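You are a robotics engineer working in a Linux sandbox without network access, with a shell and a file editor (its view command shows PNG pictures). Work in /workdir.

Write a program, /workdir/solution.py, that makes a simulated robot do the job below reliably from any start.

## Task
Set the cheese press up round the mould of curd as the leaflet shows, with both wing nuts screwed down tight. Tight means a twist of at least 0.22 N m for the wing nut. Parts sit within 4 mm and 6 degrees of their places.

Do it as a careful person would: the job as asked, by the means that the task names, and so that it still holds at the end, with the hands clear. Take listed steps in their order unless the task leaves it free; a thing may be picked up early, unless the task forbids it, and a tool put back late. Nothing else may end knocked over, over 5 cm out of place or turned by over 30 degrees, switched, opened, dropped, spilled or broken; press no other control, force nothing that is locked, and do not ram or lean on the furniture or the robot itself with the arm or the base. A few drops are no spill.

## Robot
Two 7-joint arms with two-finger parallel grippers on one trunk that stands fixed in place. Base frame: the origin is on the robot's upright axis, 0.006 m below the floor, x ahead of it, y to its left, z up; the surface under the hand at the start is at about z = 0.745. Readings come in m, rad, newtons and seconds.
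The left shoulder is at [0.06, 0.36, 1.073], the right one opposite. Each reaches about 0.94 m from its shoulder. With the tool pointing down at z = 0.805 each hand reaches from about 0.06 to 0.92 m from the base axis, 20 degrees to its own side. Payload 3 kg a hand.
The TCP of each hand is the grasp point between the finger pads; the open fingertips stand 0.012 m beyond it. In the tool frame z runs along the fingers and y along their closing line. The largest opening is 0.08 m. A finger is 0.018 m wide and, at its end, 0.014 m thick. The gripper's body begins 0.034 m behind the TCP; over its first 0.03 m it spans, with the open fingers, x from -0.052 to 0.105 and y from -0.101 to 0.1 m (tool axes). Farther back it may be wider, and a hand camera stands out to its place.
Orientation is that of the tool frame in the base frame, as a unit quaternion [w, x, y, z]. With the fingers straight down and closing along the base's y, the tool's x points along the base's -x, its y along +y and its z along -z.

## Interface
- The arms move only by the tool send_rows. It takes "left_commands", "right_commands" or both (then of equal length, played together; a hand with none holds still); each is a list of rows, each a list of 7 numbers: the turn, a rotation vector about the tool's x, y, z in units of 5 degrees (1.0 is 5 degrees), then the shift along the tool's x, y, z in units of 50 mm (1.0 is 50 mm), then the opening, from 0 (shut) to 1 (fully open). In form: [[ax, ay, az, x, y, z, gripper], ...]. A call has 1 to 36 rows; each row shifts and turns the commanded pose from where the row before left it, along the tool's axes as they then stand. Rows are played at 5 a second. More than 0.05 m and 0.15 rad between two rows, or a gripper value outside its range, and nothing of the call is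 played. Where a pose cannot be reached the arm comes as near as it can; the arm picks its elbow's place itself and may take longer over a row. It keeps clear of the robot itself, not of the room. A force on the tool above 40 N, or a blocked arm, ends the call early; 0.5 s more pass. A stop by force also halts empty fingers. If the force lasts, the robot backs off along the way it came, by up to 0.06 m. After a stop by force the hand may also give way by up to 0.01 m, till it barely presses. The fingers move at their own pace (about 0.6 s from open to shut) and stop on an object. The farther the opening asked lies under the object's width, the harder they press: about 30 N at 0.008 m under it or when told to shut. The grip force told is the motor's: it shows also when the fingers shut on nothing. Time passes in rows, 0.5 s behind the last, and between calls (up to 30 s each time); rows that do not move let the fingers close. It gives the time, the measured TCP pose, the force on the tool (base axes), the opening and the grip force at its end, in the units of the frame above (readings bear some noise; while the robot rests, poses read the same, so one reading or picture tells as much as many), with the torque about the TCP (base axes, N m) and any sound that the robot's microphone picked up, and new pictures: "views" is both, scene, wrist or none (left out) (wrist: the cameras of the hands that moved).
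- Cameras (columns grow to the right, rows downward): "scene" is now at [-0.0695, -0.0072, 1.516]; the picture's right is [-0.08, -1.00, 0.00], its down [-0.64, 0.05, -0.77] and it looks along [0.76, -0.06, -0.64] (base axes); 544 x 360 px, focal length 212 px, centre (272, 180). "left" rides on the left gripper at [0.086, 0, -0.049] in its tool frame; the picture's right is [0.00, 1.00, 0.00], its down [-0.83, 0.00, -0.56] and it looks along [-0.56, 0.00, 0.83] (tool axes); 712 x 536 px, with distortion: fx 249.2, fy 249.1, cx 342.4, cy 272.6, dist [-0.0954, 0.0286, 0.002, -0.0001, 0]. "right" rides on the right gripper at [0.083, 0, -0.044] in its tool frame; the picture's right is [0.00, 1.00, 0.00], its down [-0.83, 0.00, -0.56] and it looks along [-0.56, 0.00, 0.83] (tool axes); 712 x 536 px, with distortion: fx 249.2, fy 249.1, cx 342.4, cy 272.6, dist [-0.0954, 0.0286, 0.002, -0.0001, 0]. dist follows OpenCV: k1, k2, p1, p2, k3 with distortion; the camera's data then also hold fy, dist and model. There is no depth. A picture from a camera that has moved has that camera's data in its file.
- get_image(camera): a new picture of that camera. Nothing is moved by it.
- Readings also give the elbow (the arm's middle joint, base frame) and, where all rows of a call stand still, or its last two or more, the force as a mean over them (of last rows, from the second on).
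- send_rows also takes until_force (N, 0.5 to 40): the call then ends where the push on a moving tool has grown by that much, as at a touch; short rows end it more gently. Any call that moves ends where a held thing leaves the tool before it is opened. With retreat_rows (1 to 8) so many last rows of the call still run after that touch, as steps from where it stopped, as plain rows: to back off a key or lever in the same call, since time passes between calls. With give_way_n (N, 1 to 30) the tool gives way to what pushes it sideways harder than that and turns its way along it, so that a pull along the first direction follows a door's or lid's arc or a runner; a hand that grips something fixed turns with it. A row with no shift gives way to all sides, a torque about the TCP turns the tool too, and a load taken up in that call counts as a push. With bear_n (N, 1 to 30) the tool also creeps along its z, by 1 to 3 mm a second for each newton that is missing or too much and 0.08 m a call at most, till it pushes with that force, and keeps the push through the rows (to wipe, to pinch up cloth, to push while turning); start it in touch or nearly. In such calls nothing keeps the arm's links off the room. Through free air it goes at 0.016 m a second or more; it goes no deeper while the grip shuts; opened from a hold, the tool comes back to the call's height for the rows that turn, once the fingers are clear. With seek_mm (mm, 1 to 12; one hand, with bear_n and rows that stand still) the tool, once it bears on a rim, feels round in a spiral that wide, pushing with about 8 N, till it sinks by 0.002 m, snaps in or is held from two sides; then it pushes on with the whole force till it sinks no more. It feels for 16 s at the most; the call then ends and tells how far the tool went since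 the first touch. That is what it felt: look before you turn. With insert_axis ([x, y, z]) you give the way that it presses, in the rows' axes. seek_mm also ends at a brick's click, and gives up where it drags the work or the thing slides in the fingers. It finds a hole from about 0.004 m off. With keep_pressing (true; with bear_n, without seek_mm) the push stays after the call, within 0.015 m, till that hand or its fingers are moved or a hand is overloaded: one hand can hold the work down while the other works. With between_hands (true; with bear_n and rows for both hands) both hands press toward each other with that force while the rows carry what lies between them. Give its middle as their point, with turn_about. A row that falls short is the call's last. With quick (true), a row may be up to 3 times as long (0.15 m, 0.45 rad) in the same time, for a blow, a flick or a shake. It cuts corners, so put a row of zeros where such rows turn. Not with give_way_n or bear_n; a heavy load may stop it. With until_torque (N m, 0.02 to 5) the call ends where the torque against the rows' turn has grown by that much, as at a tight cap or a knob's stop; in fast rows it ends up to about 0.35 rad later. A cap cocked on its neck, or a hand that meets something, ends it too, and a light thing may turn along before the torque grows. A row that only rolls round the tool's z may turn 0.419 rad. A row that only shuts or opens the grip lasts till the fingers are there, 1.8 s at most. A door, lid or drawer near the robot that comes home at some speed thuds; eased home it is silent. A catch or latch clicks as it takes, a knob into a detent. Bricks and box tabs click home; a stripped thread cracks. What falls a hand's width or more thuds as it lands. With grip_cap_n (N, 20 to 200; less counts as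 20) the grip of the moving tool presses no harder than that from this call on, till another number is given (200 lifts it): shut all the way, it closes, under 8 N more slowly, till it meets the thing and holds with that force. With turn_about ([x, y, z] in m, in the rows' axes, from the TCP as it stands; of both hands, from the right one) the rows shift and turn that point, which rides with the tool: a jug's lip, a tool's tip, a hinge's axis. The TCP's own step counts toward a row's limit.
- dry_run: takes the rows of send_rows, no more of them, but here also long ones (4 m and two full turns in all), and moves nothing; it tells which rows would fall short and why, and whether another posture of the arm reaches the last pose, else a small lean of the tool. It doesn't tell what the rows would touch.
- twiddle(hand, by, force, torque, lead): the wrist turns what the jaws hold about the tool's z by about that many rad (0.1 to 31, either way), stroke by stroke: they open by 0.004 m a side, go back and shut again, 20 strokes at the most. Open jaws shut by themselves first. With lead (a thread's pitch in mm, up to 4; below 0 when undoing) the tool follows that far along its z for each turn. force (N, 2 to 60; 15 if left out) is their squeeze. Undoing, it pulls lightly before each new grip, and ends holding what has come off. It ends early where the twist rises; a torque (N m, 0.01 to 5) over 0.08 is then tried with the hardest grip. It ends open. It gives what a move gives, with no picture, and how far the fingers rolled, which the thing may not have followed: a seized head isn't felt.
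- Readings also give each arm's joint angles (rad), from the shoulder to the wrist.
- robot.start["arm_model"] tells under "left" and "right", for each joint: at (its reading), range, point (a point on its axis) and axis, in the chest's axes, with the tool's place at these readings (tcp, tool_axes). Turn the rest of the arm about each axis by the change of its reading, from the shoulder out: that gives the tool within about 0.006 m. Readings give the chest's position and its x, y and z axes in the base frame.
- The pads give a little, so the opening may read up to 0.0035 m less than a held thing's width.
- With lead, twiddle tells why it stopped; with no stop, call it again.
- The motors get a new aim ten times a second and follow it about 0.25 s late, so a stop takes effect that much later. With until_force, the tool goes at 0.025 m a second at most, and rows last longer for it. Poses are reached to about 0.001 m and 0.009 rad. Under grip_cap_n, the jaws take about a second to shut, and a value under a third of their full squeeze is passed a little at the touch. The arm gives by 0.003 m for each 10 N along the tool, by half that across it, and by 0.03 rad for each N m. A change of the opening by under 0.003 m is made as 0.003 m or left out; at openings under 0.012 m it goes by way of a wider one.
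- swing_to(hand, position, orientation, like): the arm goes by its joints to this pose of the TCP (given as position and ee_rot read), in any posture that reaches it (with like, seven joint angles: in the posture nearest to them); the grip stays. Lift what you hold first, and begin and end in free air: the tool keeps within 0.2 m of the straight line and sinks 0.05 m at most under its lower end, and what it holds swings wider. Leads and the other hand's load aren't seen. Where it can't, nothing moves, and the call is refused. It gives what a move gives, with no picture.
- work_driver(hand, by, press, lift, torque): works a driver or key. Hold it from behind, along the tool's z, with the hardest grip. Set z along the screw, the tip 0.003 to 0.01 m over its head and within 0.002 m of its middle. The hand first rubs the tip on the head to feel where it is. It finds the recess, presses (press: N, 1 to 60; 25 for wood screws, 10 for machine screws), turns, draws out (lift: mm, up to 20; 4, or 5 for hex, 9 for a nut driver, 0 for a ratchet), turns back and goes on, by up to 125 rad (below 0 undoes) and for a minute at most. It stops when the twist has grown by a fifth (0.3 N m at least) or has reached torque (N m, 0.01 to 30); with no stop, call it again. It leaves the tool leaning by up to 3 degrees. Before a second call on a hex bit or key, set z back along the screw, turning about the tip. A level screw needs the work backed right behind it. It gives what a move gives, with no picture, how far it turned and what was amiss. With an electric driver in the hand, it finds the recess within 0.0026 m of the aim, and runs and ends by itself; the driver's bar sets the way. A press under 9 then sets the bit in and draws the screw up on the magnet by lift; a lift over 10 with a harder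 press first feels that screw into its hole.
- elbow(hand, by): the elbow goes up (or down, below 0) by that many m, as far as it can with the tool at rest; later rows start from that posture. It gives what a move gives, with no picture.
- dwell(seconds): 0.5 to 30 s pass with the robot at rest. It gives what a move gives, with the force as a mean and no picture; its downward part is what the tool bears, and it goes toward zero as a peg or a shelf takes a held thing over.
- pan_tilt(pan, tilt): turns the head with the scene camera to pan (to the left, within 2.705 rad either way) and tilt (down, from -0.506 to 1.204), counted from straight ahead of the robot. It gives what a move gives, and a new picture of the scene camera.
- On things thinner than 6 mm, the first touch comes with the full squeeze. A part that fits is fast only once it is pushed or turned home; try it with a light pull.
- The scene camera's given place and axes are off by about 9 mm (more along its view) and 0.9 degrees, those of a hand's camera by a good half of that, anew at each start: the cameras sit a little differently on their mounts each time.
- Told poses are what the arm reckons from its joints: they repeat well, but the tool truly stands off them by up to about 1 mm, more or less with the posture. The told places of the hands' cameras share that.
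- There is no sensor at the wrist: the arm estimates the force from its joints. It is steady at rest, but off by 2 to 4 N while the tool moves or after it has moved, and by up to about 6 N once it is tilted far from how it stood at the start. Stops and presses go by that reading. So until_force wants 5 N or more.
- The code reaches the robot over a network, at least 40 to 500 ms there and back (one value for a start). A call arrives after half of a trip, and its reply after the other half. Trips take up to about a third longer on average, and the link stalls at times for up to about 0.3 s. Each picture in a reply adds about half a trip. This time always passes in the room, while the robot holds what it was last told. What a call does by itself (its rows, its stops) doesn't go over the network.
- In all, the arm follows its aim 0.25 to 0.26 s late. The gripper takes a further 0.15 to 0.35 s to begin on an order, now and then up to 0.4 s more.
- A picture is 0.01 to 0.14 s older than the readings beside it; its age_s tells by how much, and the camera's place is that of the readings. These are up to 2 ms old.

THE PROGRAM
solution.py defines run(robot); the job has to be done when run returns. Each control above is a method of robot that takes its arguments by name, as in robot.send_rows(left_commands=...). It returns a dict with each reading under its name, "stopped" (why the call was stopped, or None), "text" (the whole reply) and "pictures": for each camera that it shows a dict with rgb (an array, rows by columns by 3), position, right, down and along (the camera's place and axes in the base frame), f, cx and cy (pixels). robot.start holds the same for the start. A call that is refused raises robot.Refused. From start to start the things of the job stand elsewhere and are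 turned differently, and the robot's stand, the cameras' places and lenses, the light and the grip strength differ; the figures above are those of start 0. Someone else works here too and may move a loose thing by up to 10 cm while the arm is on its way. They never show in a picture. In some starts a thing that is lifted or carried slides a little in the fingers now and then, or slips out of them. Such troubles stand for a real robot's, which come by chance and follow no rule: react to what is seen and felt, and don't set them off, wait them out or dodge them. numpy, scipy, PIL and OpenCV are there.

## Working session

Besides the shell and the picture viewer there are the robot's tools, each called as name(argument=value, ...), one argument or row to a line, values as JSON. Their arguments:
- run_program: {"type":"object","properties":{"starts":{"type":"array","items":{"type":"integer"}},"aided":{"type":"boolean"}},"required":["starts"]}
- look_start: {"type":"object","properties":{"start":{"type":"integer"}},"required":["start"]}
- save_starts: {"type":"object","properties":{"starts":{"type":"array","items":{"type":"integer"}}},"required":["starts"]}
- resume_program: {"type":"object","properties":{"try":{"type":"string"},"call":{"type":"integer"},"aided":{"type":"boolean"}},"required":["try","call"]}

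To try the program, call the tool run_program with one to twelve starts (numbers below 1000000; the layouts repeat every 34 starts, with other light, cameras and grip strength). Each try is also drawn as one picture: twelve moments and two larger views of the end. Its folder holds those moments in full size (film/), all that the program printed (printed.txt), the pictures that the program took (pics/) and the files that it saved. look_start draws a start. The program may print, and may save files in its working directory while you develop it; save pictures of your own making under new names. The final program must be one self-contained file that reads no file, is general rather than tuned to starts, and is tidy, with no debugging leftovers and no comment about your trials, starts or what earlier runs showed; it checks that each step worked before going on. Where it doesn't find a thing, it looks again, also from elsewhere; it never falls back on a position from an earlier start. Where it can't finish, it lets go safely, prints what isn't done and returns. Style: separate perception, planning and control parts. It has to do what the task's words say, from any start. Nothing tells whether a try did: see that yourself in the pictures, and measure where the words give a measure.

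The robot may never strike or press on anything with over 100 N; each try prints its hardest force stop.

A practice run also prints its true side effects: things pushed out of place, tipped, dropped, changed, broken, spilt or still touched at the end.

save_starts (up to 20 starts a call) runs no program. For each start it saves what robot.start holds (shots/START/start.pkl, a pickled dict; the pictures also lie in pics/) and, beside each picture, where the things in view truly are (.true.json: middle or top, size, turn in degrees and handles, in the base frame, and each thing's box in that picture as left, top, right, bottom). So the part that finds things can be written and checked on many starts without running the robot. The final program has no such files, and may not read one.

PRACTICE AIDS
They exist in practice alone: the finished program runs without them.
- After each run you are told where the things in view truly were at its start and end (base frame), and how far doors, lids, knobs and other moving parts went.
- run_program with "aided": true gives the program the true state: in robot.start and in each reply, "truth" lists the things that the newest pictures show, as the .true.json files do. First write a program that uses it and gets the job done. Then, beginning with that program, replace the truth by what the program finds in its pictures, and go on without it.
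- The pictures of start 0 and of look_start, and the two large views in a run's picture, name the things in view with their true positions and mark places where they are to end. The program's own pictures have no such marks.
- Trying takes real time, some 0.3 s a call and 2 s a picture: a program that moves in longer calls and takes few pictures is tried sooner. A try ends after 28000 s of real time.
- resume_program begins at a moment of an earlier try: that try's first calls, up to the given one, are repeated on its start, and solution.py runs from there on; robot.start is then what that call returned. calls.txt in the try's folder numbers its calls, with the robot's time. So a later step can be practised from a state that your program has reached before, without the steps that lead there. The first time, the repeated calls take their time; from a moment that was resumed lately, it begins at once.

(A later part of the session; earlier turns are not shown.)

```bash
cd /workdir; cat src/e_planning.py
```

```text
# =====================================================================================
# Planning
# =====================================================================================

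DOWN = np.diag([-1.0, 1.0, -1.0])
WIDE_OPEN = 0.08
BARRED = 100  # the cost of what can't be done
DRAG_STEP = 0.02
ROOMY = 0.03  # more clearance than this is of no further use


def tool_pose(point, twist, pointing=-Z):
    """With no twist, the hand's camera is on the side towards the robot."""
    return Pose(point, aligning(-Z, pointing) @ turn(Z, twist) @ DOWN)


def twist_of(pose):
    return bearing(-aligning(pose.R[:, 2], -Z) @ pose.R[:, 0])


def beads(a, b, radius):
    """Spheres (x, y, z, radius) strung from a to b."""
    a, b = np.array([*a, radius]), np.array([*b, radius])
    count = int(norm(b - a) / radius) + 1
    return a + (b - a) * (np.arange(count + 1) / count)[:, None]


HAND = np.vstack(
    [beads((s * x, -y, z), (s * x, y, z), radius) for s in (-1, 1)
     for x, y, z, radius in ((0.011, 0.093, -0.043, 0.009), (0.010, 0.088, -0.066, 0.015),
                             (0.015, 0.085, -0.095, 0.018))]
    + [beads((0, -0.03, -0.044), (0, 0.03, -0.044), 0.01),
       beads((-0.038, 0, -0.061), (-0.038, 0, -0.073), 0.019),
       beads((0.088, 0, -0.065), (0.099, 0, -0.068), 0.021),
       beads((0.035, 0, -0.097), (0.08, 0, -0.075), 0.007),
       beads((0, -0.045, -0.14), (0, 0.045, -0.14), 0.047)])
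FINGER = np.vstack([beads((x, 0.005, 0.007), (x, 0.0095, 0.007), 0.005) for x in (-0.004, 0.004)]
                   + [beads((0, 0.008, -0.002), (0, 0.018, -0.024), 0.009)])


def finger_beads(gap):
    one = FINGER + [0, gap / 2, 0, 0]
    return np.vstack([one, one * [1, -1, 1, 1]])


def carried(pose, spheres):
    return np.c_[pose.outer(spheres[:, :3]), spheres[:, 3]]


def dots(points):
    return np.c_[points, np.zeros(len(points))]


def clearance(spheres, things, floor=-np.inf):
    """The least distance from the spheres to the things and to a level floor, up to ROOMY."""
    least = min(ROOMY, (spheres[:, 2] - spheres[:, 3]).min() - floor)
    for thing in things:
        reach = thing.shape.extent + least + spheres[:, 3]
        near = spheres[norm(spheres[:, :3] - thing.middle) < reach]
        if len(near):
            least = min(least, (thing.distance(near[:, :3]) - near[:, 3]).min())
    return least


class Limb:
    """What an arm reaches, and the room that it takes up, with its elbow up."""

    UPPER_ARM, FOREARM, STRETCH, ROLL = 0.3266, 0.3928, 0.715, 156

    def __init__(self, side, shoulder):
        self.side, self.shoulder = side, shoulder  # side is 1 on the left, -1 on the right

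    @lru_cache(maxsize=8)
    def posture(self, pose, sway):
        """The last joint's hub, the wrist's centre, the elbow, and the forearm's axis.

        The sway tips the arm's plane to the right.
        """
        axis = pose.R[:, 2]
        hub = pose.p - 0.207 * axis
        up = Z - sway * self.leftwards(pose)
        forearm = unit(hub - self.shoulder) - 0.6 * up
        for _ in range(2):
            ahead = forearm + 2 * abs(sway) * up
            wrist = hub - 0.088 * unit(ahead - (ahead @ axis) * axis)
            length = norm(wrist - self.shoulder)
            line = (wrist - self.shoulder) / length
            down = unit((line @ up) * line - up)
            dip = np.arccos(min((self.FOREARM ** 2 + length ** 2 - self.UPPER_ARM ** 2)
                                / (2 * self.FOREARM * length), 1))
            forearm = np.cos(dip + 0.21) * line + np.sin(dip + 0.21) * down
        return hub, wrist, wrist - self.FOREARM * (np.cos(dip) * line + np.sin(dip) * down), forearm

    def leftwards(self, pose):
        return unit(cross(Z, pose.p - 0.207 * pose.R[:, 2] - self.shoulder))

    def roll(self, pose):
        """How far the last joint stands from the middle of its range."""
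        return wrap(bearing(-self.posture(pose, 0)[3] @ pose.R) + 45 * self.side)

    def strain(self, pose):
        """Zero for an easy pose, more towards the joints' limits, BARRED beyond them."""
        _, wrist, _, forearm = self.posture(pose, 0)
        line, axis = wrist - self.shoulder, pose.R[:, 2]
        swing = angle_between(cross(axis, forearm), cross(line, Z))
        spare = np.array([(self.STRETCH - norm(line)) / 0.02, (norm(line) - 0.3) / 0.05,
                          (self.ROLL - abs(self.roll(pose))) / 30, (100 - swing) / 30,
                          (angle_between(forearm, axis) - 5) / 15])
        return np.maximum(1 - spare, 0).sum() + BARRED * (spare.min() < 0)

    def body(self, pose):
        """Spheres round the forearm, the wrist and the hand, without the fingers.

        An arm whose tool leans sideways may sway along with it, so it takes up more room.
        """
        spheres, lean = [carried(pose, HAND)], pose.R[:, 2] @ self.leftwards(pose)
        for sway in np.arange(0, min(2.5 * abs(lean), 0.5) + 0.1, 0.25) * np.sign(lean):
            hub, wrist, elbow, _ = self.posture(pose, sway)
            fork = wrist + 0.075 * self.side * unit(cross(wrist - hub, pose.R[:, 2]))
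            spheres += [beads(hub, wrist, 0.066), beads(wrist, elbow, 0.07),
                        beads(fork, (wrist + elbow) / 2, 0.068)]
        return np.vstack(spheres)

    def touching(self, point, lean, inwards, twist):
        """The tool's pose with its shut fingertips down on a point, leaning away from the arm."""
        away = bearing(point - self.shoulder) - self.side * inwards
        pose = tool_pose(point, away + twist, turn(Z, away) @ turn(Y, -lean) @ -Z)
        return pose + pose.R @ (np.clip(10 * pose.R[2], -1, 1) * [0.009, 0.014, 0.012])

    def between(self, a, b, step=0.015, degrees=6.0):
        """Poses on from a to b, twisting the way round that the last joint allows."""
        twists = [twist_of(a), twist_of(b)]
        swing = bearing(b.p - self.shoulder) - bearing(a.p - self.shoulder)
        about = self.roll(b) - self.roll(a) + swing
        by = about + wrap(twists[1] - twists[0] - about)
        lean = angle_between(a.R[:, 2], b.R[:, 2])
        count = int(max(norm(b.p - a.p) / step, (abs(by) + lean) / degrees)) + 1
        for share in np.arange(1, count + 1) / count:
            yield tool_pose(a.p + share * (b.p - a.p), twists[0] + share * by,
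                            unit(a.R[:, 2] + share * (b.R[:, 2] - a.R[:, 2])))


@dataclass(frozen=True)
class Handling:
    """How a part is taken."""

    width: float  # between the pads
    gap: float  # the opening to come and go with
    level: float  # of the pads' middle above the part's foot
    floor: float  # the fingertips stay this far above its foot
    lift: float  # that brings it clear of its peg
    spots: tuple = ((0.0, 0.0),)  # for the pads, seen from above; they close along the part's y
    leans: tuple = (0, 15, 30, 45)
    drop: float = 0.0005  # it is let go this far above its seat
    slack: float = 0.003  # or, at a touch, this far
    cants: tuple = (0,)
    tips: tuple = (0,)  # it rights itself if it is set down tipped by so much
    roll: float = 0  # about the fingers; 90 takes a fallen part by its ends
    give: float = 0.005  # the jaws that hold it may read so much less than its width


HANDLING = {
    TRAY: Handling(0.004, 0.020, 0.017, 0.009, 0.02, ((0, 0.060), (0, -0.060)), (0, 15, 30)),
    MOULD: Handling(0.0035, 0.024, 0.070, 0.0, 0.02, ((0, 0.0435), (0, -0.0435))),
    FOLLOWER: Handling(0.022, 0.040, 0.023, 0.013, 0.02),
    PUSHER: Handling(0.040, 0.060, 0.036, 0.0, 0.02),
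    PRESSURE_BAR: Handling(0.036, 0.052, 0.011, 0.003, 0.02, ((-0.047, 0), (-0.054, 0)), (0, 10)),
    TOP_BAR: Handling(0.036, 0.052, 0.010, 0.003, 0.02, ((0, 0), (-0.025, 0), (-0.05, 0)),
                      (0, 10, 20)),
    SPRING: Handling(0.020, 0.034, 0.038, 0.0, 0.04, slack=0.012),
    WASHER: Handling(0.024, 0.038, 0.003, -0.008, 0.025, drop=0.006, slack=0.011),
    NUT: Handling(0.0176, 0.030, 0.009, 0.002, 0.025, leans=(0, 10, 20, 30)),
    PIN: Handling(0.016, 0.034, 0.075, 0.0, 0.04, slack=0.008),
}
NUT_ON_ITS_ROD = replace(HANDLING[NUT], level=0.0105)
NUT_BY_ITS_WINGS = [Handling(0.0037, 0.013, 0.018, 0.012, 0.025, ((-0.016, 0), (0.016, 0))),
                    Handling(0.039, 0.047, 0.017, 0.010, 0.025, leans=(0,), roll=90)]
BAR_BY_ITS_END = replace(HANDLING[TOP_BAR], leans=(0, 18, 28, 38), cants=(0, 6),
                         spots=((-0.097, 0), (0.097, 0)))


def from_its_side(width, level, tips=(0,), leans=(*range(30, 91, 6), 100, 110, 120, 135), **more):
    return Handling(width, width + 0.009, level, 0.0005, 0.025, leans=leans, tips=tips, **more)


# The ways to take a part that has fallen over. The first is the best for standing it up.
WHEN_FALLEN = {
    MOULD: [from_its_side(0.0035, 0.070, spots=HANDLING[MOULD].spots)],
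    PUSHER: [from_its_side(0.040, 0.045), from_its_side(0.040, 0.015),
             from_its_side(0.060, 0.030, leans=(90,), roll=90)],
    SPRING: [from_its_side(0.020, 0.031, (0, -9, 9)), from_its_side(0.020, 0.020),
             from_its_side(0.020, 0.009), from_its_side(0.040, 0.020, leans=(90,), roll=90)],
    NUT: [from_its_side(0.039, 0.014, (0, -20, 20)),
          from_its_side(0.019, 0.009, leans=(90, 120), roll=90)],
    PIN: [from_its_side(0.016, 0.075),
          *(from_its_side(0.007, level) for level in (0.05, 0.03, 0.01))],
}


def handlings(thing):
    """The ways to take a part as it lies, the usual one first."""
    ways = [HANDLING[thing.shape], *NUT_BY_ITS_WINGS * (thing.shape is NUT)]
    if thing.fallen:
        ways = WHEN_FALLEN.get(thing.shape, [])
    return ways + [replace(way, gap=way.width + 0.006) for way in ways[:1]]


def facings(thing):
    """The axes that a part may be reckoned to have. The y of a fallen one is level."""
    if not thing.fallen:
        return [pose.R for pose in same_looks(thing.shape, thing.pose)]
    return [axes_of(cross(up, thing.pose.R[:, 2]), thing.pose.R[:, 2]) for up in (Z, -Z)]


def tip_level(pose, gap):
    """The level of the fingers' lowest corner."""
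    return pose.p[2] - abs(pose.R[2]) @ [0.009, gap / 2 + 0.014, 0.012]


@dataclass(frozen=True)
class Grasp:
    """A way to take a part."""

    rules: Handling
    facing: np.ndarray  # the axes that the part is reckoned to have
    spot: tuple = (0, 0)
    lean: float = 0  # about the closing line
    cant: float = 0  # of the closing line, which adds to the reach

    def frame(self, thing):
        """The thing's pose, with those of its axes that are nearest to the reckoned ones."""
        frame = Pose(thing.pose.p, aligning(self.facing[:, 2], thing.pose.R[:, 2]) @ self.facing)
        if thing.shape.period or thing.fallen:
            return min((Pose(frame.p, axes) for axes in facings(thing)), key=frame.angle_to)
        return frame

    def on(self, thing):
        """The tool's pose for this grasp of the thing as it now lies."""
        frame = self.frame(thing)
        cant = turn(X, self.cant * np.sign(frame.R[0, 1]))
        pads = frame @ Pose((*self.spot, self.rules.level), cant @ DOWN @ turn(Y, self.lean))
        pose = pads @ standing(-PAD_MIDDLE * Z, self.rules.roll)
        return pose + max(thing.lowest + self.rules.floor - tip_level(pose, self.rules.gap), 0) * Z


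class Pinch(Grasp):
    """A grasp at a point of a part's axis that takes no heed of how the part is turned."""

    def frame(self, thing):
        return Pose(thing.pose.outer(self.rules.level * Z) - self.rules.level * Z, self.facing)


def pinches(thing, count=6000):
    """Grasps of a small part from all sides, each with a cost for how unsure it is."""
    dice, floor = np.random.default_rng(0), min(thing.pose.p[2] - thing.lowest, 0)
    skin = thing.pose.outer(np.vstack([solid.skin(0.003) for solid in thing.shape.solids]))
    for along, yaw, aside, lean in dice.uniform(-1, 1, (count, 4)) * [0.35, 180, 0.008, 68]:
        level = (0.5 + along) * thing.shape.height
        frame = standing(thing.pose.outer(level * Z), yaw)
        x, y, _ = frame.inner(skin).T
        width = 2 * abs(y[abs(x - aside) < 0.012]).max(initial=0)
        rules = Handling(width, width + 0.007, level, floor, 0.025, give=width)
        grasp = Pinch(rules, frame.R, (aside, 0), lean)
        pose = grasp.on(thing)
        off = max(abs(pose.inner(frame.p) - PAD_MIDDLE * Z) / [0.008, 1, 0.0065])
        if (off < 1 and rules.gap < WIDE_OPEN
                and clearance(carried(pose, HAND), (), thing.lowest) > 0.003):
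            yield 3 + 4 * abs(along) + off + width / thing.shape.extent + abs(lean) / 60, grasp


@dataclass
class Seat:
    """Where a part belongs, and from how far above it has to be let down."""

    pose: Pose
    entry: float


@dataclass
class Transfer:
    limb: Limb
    grasp: Grasp
    seat: Seat
    cost: float


@dataclass
class Drag:
    bar: Thing
    limb: Limb
    press: Pose  # of the tool, in the bar's frame
    track: list  # the bar's poses
    cost: float


class Planner:
    """Chooses arms, grasps and ways among the things of a scene."""

    def __init__(self, scene, limbs):
        self.scene, self.limbs = scene, limbs
        self.tried = []  # the tool's poses at earlier grasps, so that a failed one gives way

    def column_cost(self, limb, pose, rise, gap, thing):
        """How awkward it is to come straight down to this pose, at a thing, and to leave it."""
        strain = max(limb.strain(pose), limb.strain(pose + rise * Z))
        if strain >= BARRED:
            return strain + 20
        steps = np.linspace(0, rise, int(rise / 0.026) + 2)[:, None, None] * [0, 0, 1, 0]
        others = self.scene.others(thing)
        body = clearance(np.vstack(limb.body(pose) + steps), others, self.scene.table)
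        cost = strain + 3 * (1 - body / ROOMY) ** 2
        if body < 0.002:
            return BARRED + cost
        between_tips = flat(pose.outer(0.012 * Z)) + tip_level(pose, gap) * Z
        beside = [other for other in others if other.distance(between_tips) > 0.003]
        fingers = clearance(np.vstack(carried(pose, finger_beads(gap)) + steps), beside)
        return cost + max(1 - fingers / 0.01, 0) + BARRED * (fingers < 0.001)

    def grasp_cost(self, limb, pose, rise, rules, thing):
        return (self.column_cost(limb, pose, rise, rules.gap, thing) + abs(limb.roll(pose)) / 400
                + 3 * abs(pose.R[2, 1]))

    def pick_cost(self, limb, thing, grasp):
        pose = grasp.on(thing)
        cost = self.grasp_cost(limb, pose, 0.05, grasp.rules, thing)
        cost += sum(norm(pose.p - old.p) < 0.008 and pose.angle_to(old) < 20 for old in self.tried)
        return BARRED if cost < BARRED and clearance(carried(pose, HAND), [thing]) < 0.003 else cost

    def placing(self, limb, thing, rules, hold, seat):
        """The cost and the tool's pose for seating a part that has this pose in the hand."""
        options, seated = [], thing.at(seat.pose)
        ways = ([seat.pose.R], [0]) if seated.fallen else (facings(seated), rules.tips)
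        for axes, tip in itertools.product(*ways):
< truncated lines 334-358 >
...found.append(min(((cost + self.pick_cost(limb, thing, grasp), limb, grasp)
                              for grasp in grasps), key=first))
        return sorted((pick for pick in found if pick[0] < BARRED), key=first)

    def transfer(self, thing, seat, picks=None):
        """The best way to take a part so that the same grasp seats it, or None."""
        best = Transfer(None, None, seat, BARRED)
        for cost, limb, grasp in picks or self.picks(thing, handlings(thing)[:1]):
            if cost < best.cost:
                hold = grasp.on(thing).inverse() @ thing.pose
                cost += self.placing(limb, thing, grasp.rules, hold, seat)[0]
                best = min(best, Transfer(limb, grasp, seat, cost), key=lambda plan: plan.cost)
        return best if best.limb else None

    def next_part(self, shape):
        """Of the loose parts of a kind: one that is half fitted, else one that can be taken."""
        return min(self.scene.loose(shape), key=lambda thing: (
            -self.scene.sunk(thing), not self.picks(thing, handlings(thing)[:1]), thing.pose.p[1]))

    def handy_test(self, thing, seat=None):
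        """A test of whether the part, standing at some pose, would be easy to take to the seat.

        With no seat: whether it would be easy to lift by one of its ends.
        """
        rules = replace(HANDLING[thing.shape], leans=(0, 10)) if seat else BAR_BY_ITS_END
        upright, grasps = thing.at(Pose()), []
        for limb, style in self.styles(rules):
            pose = style.on(upright)
            if not seat or self.placing(limb, thing, rules, pose.inverse(), seat)[0] < 3:
                grasps += [(limb, look @ pose) for look in same_looks(thing.shape, Pose())]
        limit = 0.8 if seat else 1.6
        return lambda place: any(
            self.column_cost(limb, place @ pose, 0.05, rules.gap + 0.01, thing) < limit
            for limb, pose in grasps)

    def free_places(self, thing, attitude=np.eye(3)):
        """Poses in which the table has room for the thing, the nearest first."""
        model = posed(thing.shape, attitude)
        places = (standing(spot, yaw) @ model.pose for spot in self.scene.spots_for(thing)
                  for yaw in range(0, 360 if model.fallen else thing.shape.period or 1, 30))
        return (place for place in places if self.scene.on_table(thing.at(place))
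                and clearance(dots(thing.at(place).skin), self.scene.others(thing)) >= ROOMY)

    def lay_bys(self, limb, now, load):
        """Poses of the tool from which its load, as it is held, can be let down on free table."""
        others = self.scene.others(load)
        for spot in self.scene.spots_for(load):
            for by in (0, -45, 45, -90, 90):
                pose = now.turned(turn(Z, by), load.middle) + (spot - load.middle)
                pose += (load.middle[2] - load.lowest + 0.01) * Z
                there = load.at(pose @ now.inverse() @ load.pose)
                if (self.scene.on_table(there) and clearance(dots(there.skin), others) > 0.02
                        and self.column_cost(limb, pose, 0.05, WIDE_OPEN, load) < 3):
                    yield pose + 0.04 * Z

    def transfer_to_any(self, thing, picks, places):
        """The best of the first few transfers that there are to these places; or None."""
        plans = (self.transfer(thing, Seat(place, 0.0), picks)
                 for place in itertools.islice(places, 300 * bool(picks)))
        return cheapest(itertools.islice(filter(None, plans), 5))

    def relay(self, thing, seat):
        """A transfer to a free place on the table from which the part is easy to take; or None."""
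        places = filter(self.handy_test(thing, seat), self.free_places(thing))
        if thing.shape in BARS:
            return self.transfer_to_any(thing, self.picks(thing, [BAR_BY_ITS_END]), places)
        ways = [replace(way, leans=[lean for lean in way.leans if lean < 80])
                for way in handlings(thing)]
        return self.transfer_to_any(thing, self.picks(thing, ways), itertools.islice(places, 60))

    def fish_out(self, thing, seat):
        """A transfer, by any grasp, to where a part can be taken or stood up; or None."""
        def promising(place):
            upright = Seat(standing(flat(place.p) + self.scene.table * Z, place.yaw), 0.0)
            return self.transfer(thing.at(place), upright)

        suits = promising if thing.fallen else self.handy_test(thing, seat)
        places = (place for place in self.free_places(thing, thing.pose.R)
                  if self.scene.base.distance(place.p) > 0.1 and suits(place))
        picks = self.picks(thing, handlings(thing), pinches(thing))
        return self.transfer_to_any(thing, picks, places)

    def room_test(self, limb, now, gap, load):
        """A measure of the room round the arm, the hand and its load at any pose of the tool."""
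        things, extras = self.scene.others(load), finger_beads(gap)
        if load:
            extras = np.vstack([extras, dots(now.inner(load.skin))])
        return lambda pose: clearance(np.vstack([limb.body(pose), carried(pose, extras)]), things,
                                      self.scene.table)

    def rest_pose(self, limb):
        """High up at the arm's own side of the work, out of the other arm's way."""
        aside = max(limb.side * 0.52, self.scene.bounds[0][1] + 0.02)
        return tool_pose((0.68, aside, ROUGH_TABLE + 0.36), -20 * limb.side)

    def way_up(self, limb, pose, gap):
        """The highest pose, up to well over the rods, to which an empty hand can rise straight."""
        room = self.room_test(limb, pose, gap, None)
        while pose.p[2] < self.scene.table + ROD_TOP + 0.07:
            higher = pose + 0.02 * Z
            if limb.strain(higher) >= BARRED or room(higher) < min(room(pose), 0.004) - 0.002:
                break
            pose = higher
        return pose

    def side_view(self, limb, now, hover, gap, load=None):
        """A pose near the hovering one from which the camera sees its target another way."""
        room, level = self.room_test(limb, now, gap, load), turn(Z, twist_of(hover))
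        for rise, shift in itertools.product(
                (0.015, 0.04, 0.08), ((0.06, 0.025), (0.06, -0.025), (0.03, 0.04), (0.03, -0.04),
                                      (0, 0.05), (0, -0.05), (-0.02, 0.05), (-0.02, -0.05))):
            pose = hover + level @ (*shift, rise)
            if limb.strain(pose) < BARRED and room(pose) > 0.012:
                return pose
        return hover

    def sighting_poses(self, limb, now, hover, gap, load):
        """Poses from which the camera sees past the load to its seat, and last the hovering one."""
        room = self.room_test(limb, now, gap, load)
        asides = (-0.1, -0.045, 0.045, 0.1) if load.shape in BARS else ()
        beside = [hover @ Pose(aside * Y) for aside in asides]
        beside = [pose for pose in beside if limb.strain(pose) < BARRED and room(pose) > 0.012]
        beside.sort(key=lambda pose: norm(pose.p - now.p))
        return [*(beside[:3] or [self.side_view(limb, now, hover, gap, load)]), hover]

    def route(self, limb, start, goal, gap, load=None):
        """The corners of a free way from start to goal, or None. A load is carried low."""
        room = self.room_test(limb, start, gap, load)
        ends = [(end.p, room(end) - 0.002) for end in (start, goal)]

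        def free(pose):
            wanted = min(0.016, *(have + 0.3 * max(norm(pose.p - p) - 0.06, 0) for p, have in ends))
            reached = limb.strain(pose) < BARRED or norm(pose.p - start.p) < 0.03
            return reached and room(pose) >= wanted

        for vias in self.detours(limb, start, goal, 4 if load else 0):
            if all(map(free, vias)):
                legs = list(zip([start] + vias, vias + [goal]))
                if all(free(pose) for leg in legs for pose in limb.between(*leg)):
                    return vias + [goal]
        return None

    def detours(self, limb, start, goal, height_cost):
        """Pairs of poses to pass through, the cheapest first."""
        yield []
        straight = [start, *limb.between(start, goal)]
        low, high = min(start.p[2], goal.p[2]), self.scene.table + 0.42
        dice, count = np.random.default_rng(0), 1200
        shares = np.sort(dice.uniform(-0.4, 1.4, (2, count, 2)).clip(0, 1))
        points = start.p + shares[0, ..., None] * (goal.p - start.p)
        points += dice.normal(0, 0.09, (count, 2, 3)) * (dice.random((count, 2, 1)) < 0.6)
        points[..., 2] = low + (high - low) * dice.random((count, 1)) ** 1.5
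        points[..., 2] = np.maximum(points[..., 2], [start.p[2], goal.p[2]])
        cost = (norm(points[:, 0] - start.p) + norm(points[:, 1] - points[:, 0])
                + norm(goal.p - points[:, 1]) + height_cost * points[..., 2].max(1))
        for i in np.argsort(cost):
            yield [Pose(point, straight[round(share * (len(straight) - 1))].R)
                   for point, share in zip(points[i], shares[1, i])]

    def track(self, limb, bar, along, goal):
        """The poses of a bar that an arm draws by one point till it meets a goal; or none."""
        others = self.scene.others(bar)
        margin = min(0.005, clearance(dots(bar.skin), others) - 0.001)
        order, seen = itertools.count(), set()
        queue = [(0, next(order), [bar.pose])]
        while queue and len(seen) < 2500:
            spent, _, poses = heapq.heappop(queue)
            slid = bar.at(poses[-1])
            cell = (*np.round(slid.pose.p[:2] / [0.007, 0.016]), round(slid.pose.yaw / 6))
            if cell in seen or not self.scene.on_table(slid):
                continue
            room = clearance(dots(slid.skin), others)
            if room < margin:
                continue
            seen.add(cell)
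            if len(poses) > 1 and goal(slid.pose):
                return poses
            point = slid.pose.outer(along * X)
            for pull in (DRAG_STEP * heading(way) for way in range(0, 360, 15)):
                homewards = slid.pose.R @ pull @ unit(flat(limb.shoulder - point)) / DRAG_STEP
                if homewards > -0.5 and pull[0] * np.sign(along) > -0.4 * DRAG_STEP:
                    trailing = along * pull[1] / (along ** 2 + 0.08 ** 2)
                    pose = slid.pose.turned(spin(trailing * Z), point) + slid.pose.R @ pull
                    effort = 1 + 4 * abs(trailing) + 3 * max(-homewards, 0) + (room < 0.012)
                    heapq.heappush(queue, (spent + effort, next(order), poses + [pose]))
        return []

    def press(self, limb, bar, along, track):
        """The drag by shut fingertips that takes a bar the farthest and safest along a track."""
        others, point = self.scene.others(bar), bar.pose.outer((along, 0, bar.shape.height))

        def drag_for(choice):
            pose = limb.touching(point, *choice)
            press, rooms = bar.pose.inverse() @ pose, []
            for pose in (pose + 0.025 * Z, *(place @ press for place in track)):
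                strain, room = limb.strain(pose), 0
                if strain <= BARRED:
                    room = clearance(limb.body(pose), others, self.scene.table)
                rooms.append(room - 0.002 * strain)
                if rooms[-1] < 0.002:
                    break
            kept = [room for room in rooms if room >= 0.002]
            cost, left = BARRED + 10 * (3 - len(kept)), len(track) + 1 - len(kept)
            if len(kept) > 2:
                cost = 3 * bool(left) + left + len(kept) / 10 + 4 * (1 - min(kept) / ROOMY) ** 2
            cost += choice[0] / 200 - np.tanh(min(rooms[-1], 0) / ROOMY) + strain % BARRED / 10
            return Drag(bar, limb, press, track[:len(kept) - 1], cost)

        best = differential_evolution(lambda choice: drag_for(choice).cost,
                                      [(5, 58), (-20, 100), (-90, 270)],
                                      maxiter=25, popsize=12, tol=0, seed=0, polish=False)
        return drag_for(best.x)

    def drag(self, bar, goal):
        """A way to slide a bar to, or at least towards, a pose that meets a goal; or None."""
        drags = []
        for limb, along in itertools.product(self.limbs, (-0.083, 0, 0.083)):
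            if norm(flat(bar.pose.outer(along * X) - limb.shoulder)) < 0.94:
                track = self.track(limb, bar, along, goal)
                drags.append(track and self.press(limb, bar, along, track))
        return cheapest(drags)

    def shift(self, thing, seat):
        """The drag or the relay that brings an awkwardly placed part nearer to hand; or None."""
        if thing.shape not in BARS:
            return self.relay(thing, seat) or self.fish_out(thing, seat)
        drag = self.drag(thing, self.handy_test(thing, seat))
        if drag and drag.cost < 2.5:
            return drag
        return (self.relay(thing, seat)
                or cheapest([drag, self.drag(thing, self.handy_test(thing))])
                or self.make_way(thing))

    def steadying(self, limb, nut):
        """The pose in which a hand bears on the base while the other one turns a nut; or None."""
        corners = self.scene.base.pose.outer(lattice([-0.1, 0.1], [-0.055, 0.055], [BASE_TOP]))
        corner = corners[norm(corners - limb.shoulder).argmin()]
        options = []
        for choice in lattice([30, 40, 50, 60], range(-20, 61, 20), range(-90, 270, 45)):
            pose = limb.touching(corner, *choice)
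            if clearance(limb.body(pose + 0.03 * Z), [Thing(SWEEP, nut.pose)]) > 0.02:
                options.append((self.column_cost(limb, pose + 0.01 * Z, 0.02, 0, None)
                                + choice[0] / 100 + abs(limb.roll(pose)) / 400, pose))
        cost, pose = min(options, key=first, default=(BARRED, None))
        return pose if cost < BARRED else None

    def make_way(self, bar):
        """A drag that takes the other bar well away from this one; or None."""
        others = [thing for shape in BARS for thing in self.scene.loose(shape) if thing is not bar]
        return cheapest(self.drag(other, lambda pose: norm(pose.p - bar.pose.p) > 0.42)
                        for other in others if norm(other.pose.p - bar.pose.p) < 0.40)


def cheapest(plans):
    return min((plan for plan in plans if plan and plan.cost < BARRED), key=lambda plan: plan.cost,
               default=None)


def survey_poses(limb, round_number):
    """Poses high above the table from which a hand's camera sees it all; others in each round."""
    shift = 0.03 * min(round_number, 1) * heading(100.0 * round_number)
    return [tool_pose((x, limb.side * y, ROUGH_TABLE + z) + shift, limb.side * twist)
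            for x, y, z, twist in ((0.60, 0.36, 0.34, 0), (0.75, 0.32, 0.33, 20),
                                   (0.70, 0.24, 0.33, -110), (0.72, 0.12, 0.33, -25),
                                   (0.63, 0.04, 0.34, -70))]
```

```bash
cd /workdir; sed -n 328,362p src/e_planning.py
```

```text
    def placing(self, limb, thing, rules, hold, seat):
        """The cost and the tool's pose for seating a part that has this pose in the hand."""
        options, seated = [], thing.at(seat.pose)
        ways = ([seat.pose.R], [0]) if seated.fallen else (facings(seated), rules.tips)
        for axes, tip in itertools.product(*ways):
            pose = Pose(seat.pose.p, axes) @ hold.inverse()
            pose = pose.turned(turn(pose.R[:, 1], tip), seat.pose.p)
            options.append((self.grasp_cost(limb, pose, seat.entry + 0.02, rules, thing)
                            + abs(tip) / 30, pose))
        return min(options, key=first)

    def styles(self, rules):
        """Arms and grasps to take a part with, the most upright first."""
        leans = sorted({s * lean for lean in rules.leans for s in (-1, 1)}, key=abs)
        for lean, cant, spot in itertools.product(leans, rules.cants, rules.spots):
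            for limb in self.limbs:
                yield limb, Grasp(rules, np.eye(3), spot, lean, cant)

    def picks(self, thing, ways, spares=()):
        """The cost, arm and grasp of each style in which the thing can be taken, the best first.

        The spares are further grasps to weigh, each with a cost of its own.
        """
        found = [(cost + self.pick_cost(limb, thing, grasp), limb, grasp)
                 for cost, grasp in spares for limb in self.limbs]
        found = sorted(found, key=first)[:20]
        for limb, style in itertools.chain(*map(self.styles, ways)):
            cost = abs(style.lean) / (60 if thing.fallen else 20) + 10 * abs(style.spot[0])
            grasps = (replace(style, facing=axes) for axes in facings(thing))
            found.append(min(((cost + self.pick_cost(limb, thing, grasp), limb, grasp)
                              for grasp in grasps), key=first))
        return sorted((pick for pick in found if pick[0] < BARRED), key=first)

    def transfer(self, thing, seat, picks=None):
```

```bash
cd /workdir; sed -n 1,330p src/f_control.py
```

```text
# =====================================================================================
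# Control
# =====================================================================================

HOVER = 0.045
TOUCH = 7.0  # N
SURELY_TIGHT = 0.28  # N m; the job asks for 0.22
FULL_TWIST = 0.38  # N m; a moving arm reads the twist only roughly
FEED = 0.85 * PITCH / (2 * np.pi)  # of a nut for each rad of the fingers, which slip on its hub
BOUT = 0.003  # a nut is turned down by so much between two looks
PAST_THE_WINGS = 0.046
ELBOW_UP = [0, 0.25, 0, 1.66, 0, 1.24]  # rad


class Setback(Exception):
    """A step went wrong. It may be tried again after a new look."""

    def __init__(self, what, missing=None):
        super().__init__(what)
        self.missing = missing  # a thing that was not seen at its place


class Hand:
    """Moves one arm, and keeps its last readings."""

    def __init__(self, robot, name, side):
        self.robot, self.name, self.reading = robot, name, robot.start
        chest = Pose(robot.start["chest position"], np.array(robot.start["chest axes"]).T)
        self.limb = Limb(side, chest.outer(robot.start["arm_model"][name]["point"][0]))
        self.mount, self.gap = Mount(Pose()), WIDE_OPEN
        self.load, self.hold = None, None  # the thing in the hand, and its pose in the tool's frame
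        self.rules, self.watch = None, None  # how that thing is handled, and watched

    @property
    def pose(self):
        w, x, y, z = self.reading[self.name + "_ee_rot"]
        return Pose(self.reading[self.name + "_position"],
                    Rotation.from_quat([x, y, z, w]).as_matrix())

    @property
    def width(self):
        return self.reading[self.name + "_gripper_width"]

    @property
    def grips(self):
        return self.width > 0.0015 and -self.rules.give < self.width - self.rules.width < 0.003

    @property
    def slouch(self):
        """How far, in rad, the arm has drifted from the posture with its elbow up."""
        return np.abs(self.reading[self.name + "_joint angles"])[[2, 4]].max()

    def order(self, control, **arguments):
        """Use one of the robot's controls, and check that the load is still there."""
        try:
            self.reading = getattr(self.robot, control)(**arguments)
        except self.robot.Refused as refusal:
            raise Setback(f"the robot refused: {refusal}") from refusal
        if self.load:
            self.load.pose = self.pose @ self.hold
            if not self.grips:
                name, self.load = self.load.shape.name, None
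                raise Setback(f"the {name} has left the fingers")

    def raise_elbow(self):
        position, orientation, joints = (list(self.reading[self.name + key])
                                         for key in ("_position", "_ee_rot", "_joint angles"))
        with suppress(Setback):
            self.order("swing_to", hand=self.name, position=position, orientation=orientation,
                       like=ELBOW_UP + joints[6:])

    def follow(self, poses, **options):
        """Take the tool through the poses, a row each. Returns whether it was stopped."""
        rows = []
        for before, after in zip([self.pose, *poses], poses):
            step = before.inverse() @ after
            rows.append(np.r_[np.degrees(rotvec(step.R)) / 5, step.p / 0.05,
                              self.gap / WIDE_OPEN].tolist())
        for start in range(0, len(rows), 36):
            self.order("send_rows", **{self.name + "_commands": rows[start:start + 36]}, **options)
            if self.reading["stopped"]:
                return True
        return False

    def move(self, goal, step=0.03):
        """Go straight to the goal through free air."""
        if self.follow(list(self.limb.between(self.pose, goal, step, 7.5))):
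            raise Setback(f"the {self.name} arm was {self.reading['stopped']}")

    def feel(self, goal, force=TOUCH, step=0.004):
        """Go slowly to the goal, but only up to a touch. Returns whether there was one."""
        return self.follow(list(self.limb.between(self.pose, goal, step)), until_force=force)

    def home_in(self, goal, force=TOUCH + 2):
        """Come down to the goal in stages, each of which makes up for the last one's error."""
        heights = [h for h in (0.008, 0.004, 0) if self.pose.p[2] - goal.p[2] > 1.5 * h]
        return any(self.feel(goal + height * Z, force) for height in heights)

    def set_gap(self, gap, **options):
        if gap != self.gap:
            self.gap = gap
            self.follow([self.pose] * 2, **options)

    def release(self):
        self.load = None
        self.set_gap(self.rules.gap)

    def start_thread(self):
        self.follow([self.pose @ standing((0, 0, 0), by) for by in range(10, 91, 10)], bear_n=5)

    def screw(self, depth):
        """Turn the gripped nut down. Returns about how far it went, and whether it went stiffly."""
        self.order("twiddle", hand=self.name, by=depth / FEED, lead=1000 * PITCH, torque=FULL_TWIST)
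        gone, stopped = self.reading["fingers rolled"] * FEED, self.reading["stopped"]
        self.set_gap(PAST_THE_WINGS)
        return gone, bool(stopped) or gone < 0.7 * depth

    def unwind(self):
        """Roll the wrist back from the end of its range."""
        roll = self.limb.side * (np.degrees(self.reading[self.name + "_joint angles"][6]) + 45)
        self.follow([self.pose @ standing((0, 0, 0), by * np.sign(roll))
                     for by in np.arange(10, abs(roll) - 110, 10)])

    def squeeze(self, force):
        """Shut the jaws and open them again. Returns the twist about the upright that this made.

        The arm rests meanwhile, so that the error of its reading drops out.
        """
        twists = []
        for gap, cap in ((self.gap, 200), (0, force), (self.gap, 200)):
            self.set_gap(gap, grip_cap_n=cap)
            twists.append(self.reading[self.name + "_ft_torque"][2])
        return np.dot(twists, [-0.5, 1, -0.5])

    def look(self):
        picture = self.robot.get_image(camera=self.name)["pictures"][self.name]
        return View(picture, self.mount, self.pose, self.width)


class Fitter:
    """Sets the press up, step by step."""

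    def __init__(self, robot):
        self.robot, self.scene = robot, Scene(ROUGH_TABLE)
        self.hands = [Hand(robot, "left", 1), Hand(robot, "right", -1)]
        self.planner = Planner(self.scene, [hand.limb for hand in self.hands])
        self.rounds = itertools.count()
        self.tight, self.in_doubt = False, None

    # ---- getting about

    def travel(self, hand, goal):
        corners = self.planner.route(hand.limb, hand.pose, goal, hand.width, hand.load)
        if corners is None:
            raise Setback(f"the {hand.name} arm finds no free way")
        for corner in corners:
            hand.move(corner, 0.02 if hand.load else 0.03)

    def park(self, hand):
        rest = self.planner.rest_pose(hand.limb)
        if norm(hand.pose.p - rest.p) > 0.02:
            self.travel(hand, rest)
        if hand.slouch > 0.5:
            hand.raise_elbow()

    def engage(self, limb):
        """The hand of that arm, with the other one out of its way."""
        hand, other = sorted(self.hands, key=lambda hand: hand.limb is not limb)
        self.park(other)
        if hand.slouch > 0.8:
            self.park(hand)
        return hand

    # ---- looking round

    def tour(self):
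        """Views of the whole table, by one hand after the other."""
        views, round_number = [], next(self.rounds)
        for limb in self.planner.limbs:
            hand = self.engage(limb)
            for pose in survey_poses(limb, round_number):
                self.travel(hand, pose)
                hand.set_gap(WIDE_OPEN)
                views.append(hand.look())
        return views

    def close_views(self, point):
        """Views of the table round a point, from lower down."""
        limb = min(self.planner.limbs, key=lambda limb: norm(point - limb.shoulder))
        hand, views = self.engage(limb), []
        away = bearing(point - limb.shoulder) + 20 * np.sin(2.0 * next(self.rounds))
        room = self.planner.room_test(limb, hand.pose, WIDE_OPEN, None)
        for ahead, aside in ((0.07, 0.0), (0.02, 0.05), (0.0, -0.04)):
            poses = (tool_pose(point + turn(Z, away) @ (ahead - back, aside, rise), away)
                     for rise, back in lattice([0.14, 0.20, 0.30], np.arange(0, 0.25, 0.03)))
            pose = next((p for p in poses if limb.strain(p) < 1 and room(p) > 0.025), None)
            if pose:
                self.travel(hand, pose)
                views.append(hand.look())
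        return views

    def survey(self):
        """Calibrate the hands' cameras and find all the things."""
        for hand in self.hands:
            hand.move(hand.pose + max(ROUGH_TABLE + 0.36 - hand.pose.p[2], 0) * Z)
        views = []
        for needed in CONVINCING + np.array([0.2, 0.1, 0]):
            fresh = self.tour()
            views += fresh
            missing = [f"{hand.name} hand's fingers" for hand in self.hands
                       if calibrate([view for view in views if view.mount is hand.mount]) < 0.5]
            missing = missing or self.scene.take_stock(LARGE_THINGS, fresh, None, needed)
            if not missing:
                board = self.scene.all(BOARD)[0]
                fresh = self.close_views(board.pose.p)
                missing = self.scene.take_stock(FITTINGS, fresh, board, needed)
            if not missing:
                return self.scene.stake_out()
        raise Setback("can't find: " + ", ".join(missing))

    def measure(self, thing, views, slack, freedom=ON_ITS_SUPPORT, needed=PASSABLE):
        """The thing's pose as the views show it, within slack of where it is thought to be."""
        others = self.scene.others(thing, *(hand.load for hand in self.hands))
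        seen = fit(settle(thing, views, others, slack), views, freedom, others)
        if evidence(seen, views, others) < needed:
            raise Setback(f"the {thing.shape.name} is not where it was expected", thing)
        return seen.pose

    def follow_base(self, views):
        base = self.scene.base
        self.scene.move(base, self.measure(base, views, 0.014))
        return base.pose

    def approach(self, hand, thing, hover_over):
        """Come to hover over a thing, wherever the camera shows it to be on arrival."""
        self.in_doubt = thing
        for _ in range(3):
            side = self.planner.side_view(hand.limb, hand.pose, hover_over(thing), hand.width)
            self.travel(hand, side)
            views = [hand.look()]
            thing.pose = self.measure(thing, views, 0.014)
            self.travel(hand, hover_over(thing))
            views.append(hand.look())
            latest = self.measure(thing, views[1:], 0.014)
            if norm(latest.p - thing.pose.p) < 0.004:
                freedom = UPRIGHT if self.scene.sunk(thing) else ABOUT_LEVEL
                freedom = ASKEW if thing.pose.tilt > 2 else freedom
                thing.pose = fit(thing, views, freedom, self.scene.others(thing)).pose
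                return
            thing.pose = latest
        raise Setback(f"the {thing.shape.name} doesn't keep its place")

    # ---- taking and seating parts

    def seat_for(self, step, guide_pose=None):
        """A step's seat, reckoned from what guides it if that has been measured."""
        base = guide_pose + -step.guide_level * Z if guide_pose else self.scene.base.pose
        return Seat(step.place(base), step.entry - step.level)

    def bring_within_reach(self, thing, seat):
        """A plan to take the thing to its seat; it is first brought nearer where need be."""
        for _ in range(6):
            plan = not thing.fallen and self.planner.transfer(thing, seat)
            if plan and plan.cost < 4.5:
                return plan
            shift = self.planner.shift(thing, seat)
            if isinstance(shift, Drag):
                self.slide(shift)
            elif shift:
                self.set_down(self.take(thing, shift), shift.seat)
            elif plan:
                return plan
            else:
                break
        raise Setback(f"the {thing.shape.name} is out of reach")

    def slide(self, drag):
        """Bear on a bar with shut fingertips, and slide it over the table."""
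        hand, bar = self.engage(drag.limb), drag.bar
        poses = [place @ drag.press for place in drag.track]
        hand.set_gap(0)
        self.approach(hand, bar, lambda bar: bar.pose @ drag.press + 0.025 * Z)
        start = bar.pose @ drag.press
        if norm(start.p - poses[0].p) > 0.006:
            return
        if not hand.feel(start + -0.008 * Z, 6, 0.002) or hand.pose.p[2] > start.p[2] + 0.006:
            raise Setback(f"the fingers did not meet the {bar.shape.name}")
        offset = hand.pose.p - poses[0].p - 0.002 * Z
        stopped = hand.follow([pose + offset for leg in zip(poses[:1] + poses, poses)
                               for pose in hand.limb.between(*leg, 0.008, 3)])
        bar.pose = standing(flat((hand.pose @ drag.press.inverse()).p) + self.scene.table * Z,
                            drag.track[-1].yaw)
        hand.move(hand.pose + 0.025 * Z)
        if stopped:
            raise Setback(f"the {bar.shape.name} would not slide")
        bar.pose = self.measure(bar, [hand.look()], 0.014)

    def take(self, thing, plan):
        """Grip the thing and lift it clear. Returns the hand that holds it."""
        hand = self.engage(plan.limb)
        self.planner.tried.append(plan.grasp.on(thing))
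        self.poise(hand, thing, plan.grasp)
        self.grip(hand, thing, plan.grasp)
        hand.load, hand.watch = thing, HoldWatch(thing.shape, hand.hold, hand.look())
        hand.hold = hand.watch.hold
        hand.move(hand.pose + max(hand.rules.lift, self.scene.sunk(thing) + 0.01) * Z, 0.006)
        return hand

    def poise(self, hand, thing, grasp):
        hand.rules = grasp.rules
        hand.set_gap(grasp.rules.gap)
        self.approach(hand, thing, lambda thing: grasp.on(thing) + HOVER * Z)

    def grip(self, hand, thing, grasp):
        goal = grasp.on(thing)
        if (hand.home_in(goal) and hand.pose.p[2] > goal.p[2] + 0.003
                and tip_level(hand.pose, hand.gap) > thing.lowest):
            raise Setback(f"the fingers met something above the {thing.shape.name}")
        hand.set_gap(0)
        if not hand.grips:
            raise Setback(f"the fingers did not get the {thing.shape.name}")
        hand.hold = centred(hand.pose.inverse() @ thing.pose,
                            replace(grasp, cant=0).on(thing).inverse() @ thing.pose)

    def check_hold(self, hand, view):
        """See how the load lies in the fingers."""
        if not hand.watch.update(view):
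            raise Setback(f"the {hand.load.shape.name} has turned in the fingers")
        hand.hold = hand.watch.hold
        hand.load.pose = hand.pose @ hand.hold
```

```bash
cd /workdir; sed -n 330,610p src/f_control.py
```

```text
        hand.load.pose = hand.pose @ hand.hold
        view.load = hand.load.at(hand.load.pose)
        return view

    def carry_to(self, hand, seat):
        """The pose from which the load can be let down on to a seat."""
        cost, pose = self.planner.placing(hand.limb, hand.load, hand.rules, hand.hold, seat)
        if cost >= BARRED:
            raise Setback(f"the {hand.load.shape.name} can't be seated as it is held")
        return pose + (seat.entry + 0.018) * Z

    def set_down(self, hand, seat):
        self.travel(hand, self.carry_to(hand, seat))
        self.check_hold(hand, hand.look())
        hand.move(self.carry_to(hand, seat))
        self.let_down(hand)

    def let_down(self, hand):
        """Lower the load till it meets what is under it, and let go of it there."""
        thing = hand.load
        lowest = min(thing.lowest, tip_level(hand.pose, hand.rules.gap) - 0.003)
        hand.feel(hand.pose + (self.scene.table - 0.003 - lowest) * Z, step=0.002)
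        hand.release()
        thing.pose = self.scene.resting(thing, self.scene.others(thing)).pose
        hand.move(hand.pose + 0.04 * Z, 0.01)

    def sight_seat(self, hand, step):
        """Carry the load over its seat, and measure that seat from two sides on the way."""
        hover, views = self.carry_to(hand, self.seat_for(step)), []
        for pose in self.planner.sighting_poses(hand.limb, hand.pose, hover, hand.width, hand.load):
            self.travel(hand, pose)
            views.append(self.check_hold(hand, hand.look()))
        return self.seat_for(step, self.measure_guide(step, views))

    def measure_guide(self, step, views):
        if step.guide not in PLAY:
            return self.measure(self.scene.all(step.guide)[0], views, 0.005, ABOUT_LEVEL)
        if step.shape is not TOP_BAR:
            guide = Thing(step.guide, self.follow_base(views))
            return fit(guide, views, PLAY[step.guide], reaches=(2, 1.5, 1.5)).pose
        # The top bar hides the base, so the nearer spring has to show that the press is in place.
        spring = min(self.scene.all(SPRING), key=lambda one: norm(one.pose.p - views[-1].eye.p))
        self.measure(spring, views, 0.003)
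        guide = Thing(step.guide, self.scene.base.pose)
        return settle(guide, views, (), 0.002, PLAY[step.guide], swing=0.1).pose

    def enter(self, hand, seat, offset):
        """Start the load on its way down to a seat. Returns whether all its foot has got in."""
        load, depth = hand.load, min(seat.entry, 0.009)
        if not hand.home_in(seated_pose(hand, seat) + offset + (seat.entry + 0.003) * Z):
            hand.feel(hand.pose + -(depth + 0.003) * Z, step=0.002)
        self.check_hold(hand, hand.look())
        foot = load.pose.outer(flat(load.shape.skin))
        return foot[:, 2].max() < seat.pose.p[2] + seat.entry - 0.003

    def lower(self, hand, seat):
        """Let the load go on down. Returns whether it has come to its seat.

        It is not pressed there, since the bars rock on the pusher.
        """
        for _ in range(3):
            height = hand.load.pose.p[2] - seat.pose.p[2]
            hand.feel(hand.pose + (hand.rules.drop - height) * Z, step=0.003)
            if hand.load.pose.p[2] - seat.pose.p[2] < hand.rules.slack:
                return True
            self.check_hold(hand, hand.look())
            height = hand.load.pose.p[2] - seat.pose.p[2]
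            hand.feel(seated_pose(hand, seat) + (height + 0.003) * Z)
        return False

    def insert(self, hand, step):
        """Let the load down on to its seat, and let go of it once it is there."""
        thing, offset = hand.load, np.zeros(3)
        for attempt in range(1, 9):
            if attempt % 2:
                seat = self.sight_seat(hand, step)
            if self.enter(hand, seat, offset) and self.lower(hand, seat):
                hand.release()
                thing.pose = standing(flat(thing.pose.p) + seat.pose.p[2] * Z, thing.pose.yaw)
                hand.move(hand.pose + max(seat.entry, HOVER) * Z, 0.015)
                return
            if hand.feel(hand.pose + (seat.pose.p[2] + seat.entry + 0.015 - thing.lowest) * Z, 12):
                hand.release()
                break
            self.check_hold(hand, hand.look())
            offset = next_aim(thing, offset, attempt)
        raise Setback(f"the {thing.shape.name} won't go home")

    def install(self, step):
        seat = self.seat_for(step)
        thing = self.in_doubt = self.planner.next_part(step.shape)
        hand = self.take(thing, self.bring_within_reach(thing, seat))
        self.insert(hand, step)
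        needed = 0.8 if thing.shape is WASHER else PASSABLE  # one that leans looks much the same
        thing.pose = self.measure(thing, [hand.look()], 0.003, needed=needed)
        if not self.scene.seated(step):
            raise Setback(f"the {thing.shape.name} sits off its place")

    # ---- screwing the nuts down

    @contextmanager
    def steadied(self, nut):
        """Gives the hand that is to turn a nut, while the other one holds the loose base down."""
        def unfitness(hand):
            across = hand.limb.side * (nut.pose.p - self.scene.base.pose.p)[1] < 0
            return hand.limb.strain(self.nut_grasp(hand, nut).on(nut) + HOVER * Z) + 10 * across

        hand, helper = sorted(self.hands, key=unfitness)
        pose = self.planner.steadying(helper.limb, nut)
        if not pose:
            raise Setback("there is no room to hold the base down")
        self.park(hand)
        helper.set_gap(0)
        self.travel(helper, pose + 0.03 * Z)
        try:
            if not helper.feel(pose + -0.008 * Z) or helper.pose.p[2] > pose.p[2] + 0.006:
                raise Setback("the fingers did not meet the base")
            helper.follow([helper.pose] * 6, bear_n=14, keep_pressing=True)
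            yield hand
        finally:
            helper.move(helper.pose + 0.03 * Z, 0.01)

    def nut_grasp(self, hand, nut):
        """The grasp of a nut's hub that leaves the wrist room to turn it on."""
        return min((Grasp(NUT_ON_ITS_ROD, axes) for axes in facings(nut)),
                   key=lambda grasp: abs(hand.limb.roll(grasp.on(nut)) - 40))

    def see_wings(self, nut, view):
        nut.pose = Pose(nut.pose.p, self.measure(nut, [view], 0.005).R)

    def holds_tight(self, hand, nut):
        """Whether the nut stands the twist of jaws that shut askew on its wings."""
        try:
            self.see_wings(nut, hand.look())
        except Setback:  # the base has given way, and taken the nut from between the jaws
            return False
        askew = self.nut_grasp(hand, nut).on(nut) @ standing((0, 0, 0), 50)
        hand.move(Pose(hand.pose.p, askew.R))
        return any(hand.squeeze(force) > SURELY_TIGHT for force in (20, 30))

    def screw_down(self, nut, tight):
        """Screw a nut down till it meets its washer, or on till it is tight."""
        down = self.scene.table + NUT_DOWN
        with self.steadied(nut) as hand:
            for _ in range(12):
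                grasp, reckoned = self.nut_grasp(hand, nut), nut.pose.p[2]
                self.poise(hand, nut, grasp)
                nut.pose += (reckoned - nut.pose.p[2]) / 2 * Z
                self.grip(hand, nut, grasp)
                height = nut.pose.p[2] - down
                if height > 0.0045:
                    hand.start_thread()
                gone, stiff = hand.screw(BOUT if tight else np.clip(height, BOUT / 20, BOUT))
                nut.pose += -min(gone, height + 0.001) * Z
                done = height < BOUT
                if tight:
                    done = stiff and height - gone < 0.002 and self.holds_tight(hand, nut)
                hand.move(hand.pose + HOVER * Z, 0.015)
                hand.unwind()
                view = hand.look()
                self.follow_base([view])
                self.see_wings(nut, view)
                if done:
                    return
        raise Setback("a wing nut won't go down tight")

    def tighten(self):
        """The bars rock on the pusher, so one nut comes tight only once the other one is down."""
        other, one = sorted(self.scene.all(NUT), key=lambda nut: nut.pose.p[1])
        for nut, tight in ((one, False), (other, True), (one, True)):
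            self.screw_down(nut, tight)
        self.tight = True

    # ---- setbacks

    def free_hands(self):
        """Put down what the hands hold, and lift them clear of everything."""
        for hand in self.hands:
            if hand.load:
                self.put_aside(hand)
            hand.set_gap(hand.gap or min(hand.width + 0.012, WIDE_OPEN))
            hand.move(self.planner.way_up(hand.limb, hand.pose, hand.width), 0.012)

    def recover(self, setback, step):
        """Free the hands, and find the part and everything else anew."""
        self.free_hands()
        views = self.tour()
        for lost in dict.fromkeys([setback.missing or self.in_doubt, self.in_doubt]):
            if not self.seek(lost, views) and lost is self.scene.seated(step):
                raise Setback(f"the {lost.shape.name} is not to be seen at its place", lost)

    def seek(self, lost, views):
        """Look for a thing in the views, and add closer ones. Returns whether it is found."""
        found = self.scene.refresh(views, lost)
        for level in (lost.pose.p[2], self.scene.table):
            views += self.close_views(flat(lost.pose.p) + level * Z)
            if self.scene.refresh(views, lost):
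                return True
        return found

    def put_aside(self, hand):
        """Put the load down on a free part of the table or, failing that, right where it is."""
        for pose in itertools.islice(self.planner.lay_bys(hand.limb, hand.pose, hand.load), 10):
            with suppress(Setback):
                self.travel(hand, pose)
                break
            if not hand.load:
                return
        self.let_down(hand)

    def do(self, step):
        if step.shape is PIN and not self.tight:
            self.tighten()
        if not self.scene.seated(step):
            self.install(step)

    def persevere(self, step):
        """Do a step, with a new look round after each setback."""
        setback = None
        for _ in range(10):
            try:
                if setback:
                    print(f"Looking again: {setback}.")
                    self.recover(setback, step)
                return self.do(step)
            except Setback as latest:
                setback = latest
        raise setback

    def withdraw(self):
        with suppress(Setback):
            self.free_hands()
        for hand in self.hands:
            with suppress(Setback):
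                self.park(hand)

    def assemble(self):
        to_do = list(STEPS)
        try:
            self.survey()
            while to_do:
                self.persevere(to_do[0])
                to_do.pop(0)
            print("The press is set up, and both wing nuts are tight.")
        except Exception as trouble:  # whatever it is, the hands still have to let go safely
            print(f"Giving up: {trouble}.")
            print("Not fitted:", ", ".join(step.shape.name for step in to_do) + ".")
            if not self.tight:
                print("The wing nuts are not tight.")
        self.withdraw()


def seated_pose(hand, seat):
    """The tool's pose that puts the load upright on its seat, with the least turn."""
    now = hand.load.pose
    upright = Pose(seat.pose.p, aligning(now.R[:, 2], Z) @ now.R)
    if hand.load.shape in BARS:
        upright = min(same_looks(hand.load.shape, seat.pose), key=upright.angle_to)
    return upright @ hand.hold.inverse()


def next_aim(part, offset, misses):
    """How far off its measured seat to try a part next, after a miss with this offset."""
    if part.shape is WASHER and part.pose.tilt > 3:  # the rod was under the side that has gone up
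        return offset - 0.0007 * unit(flat(part.pose.R[:, 2]))
    return 0.0005 * np.sqrt(misses) * heading(137.5 * misses)


def centred(hold, planned):
    """A part's pose in the hand once the pads have brought it to their middle."""
    hold = hold.turned(aligning(hold.R @ planned.R[1], Y), PAD_MIDDLE * Z)
    return hold + (planned.p[1] - hold.p[1]) * Y


def run(robot):
    Fitter(robot).assemble()
```

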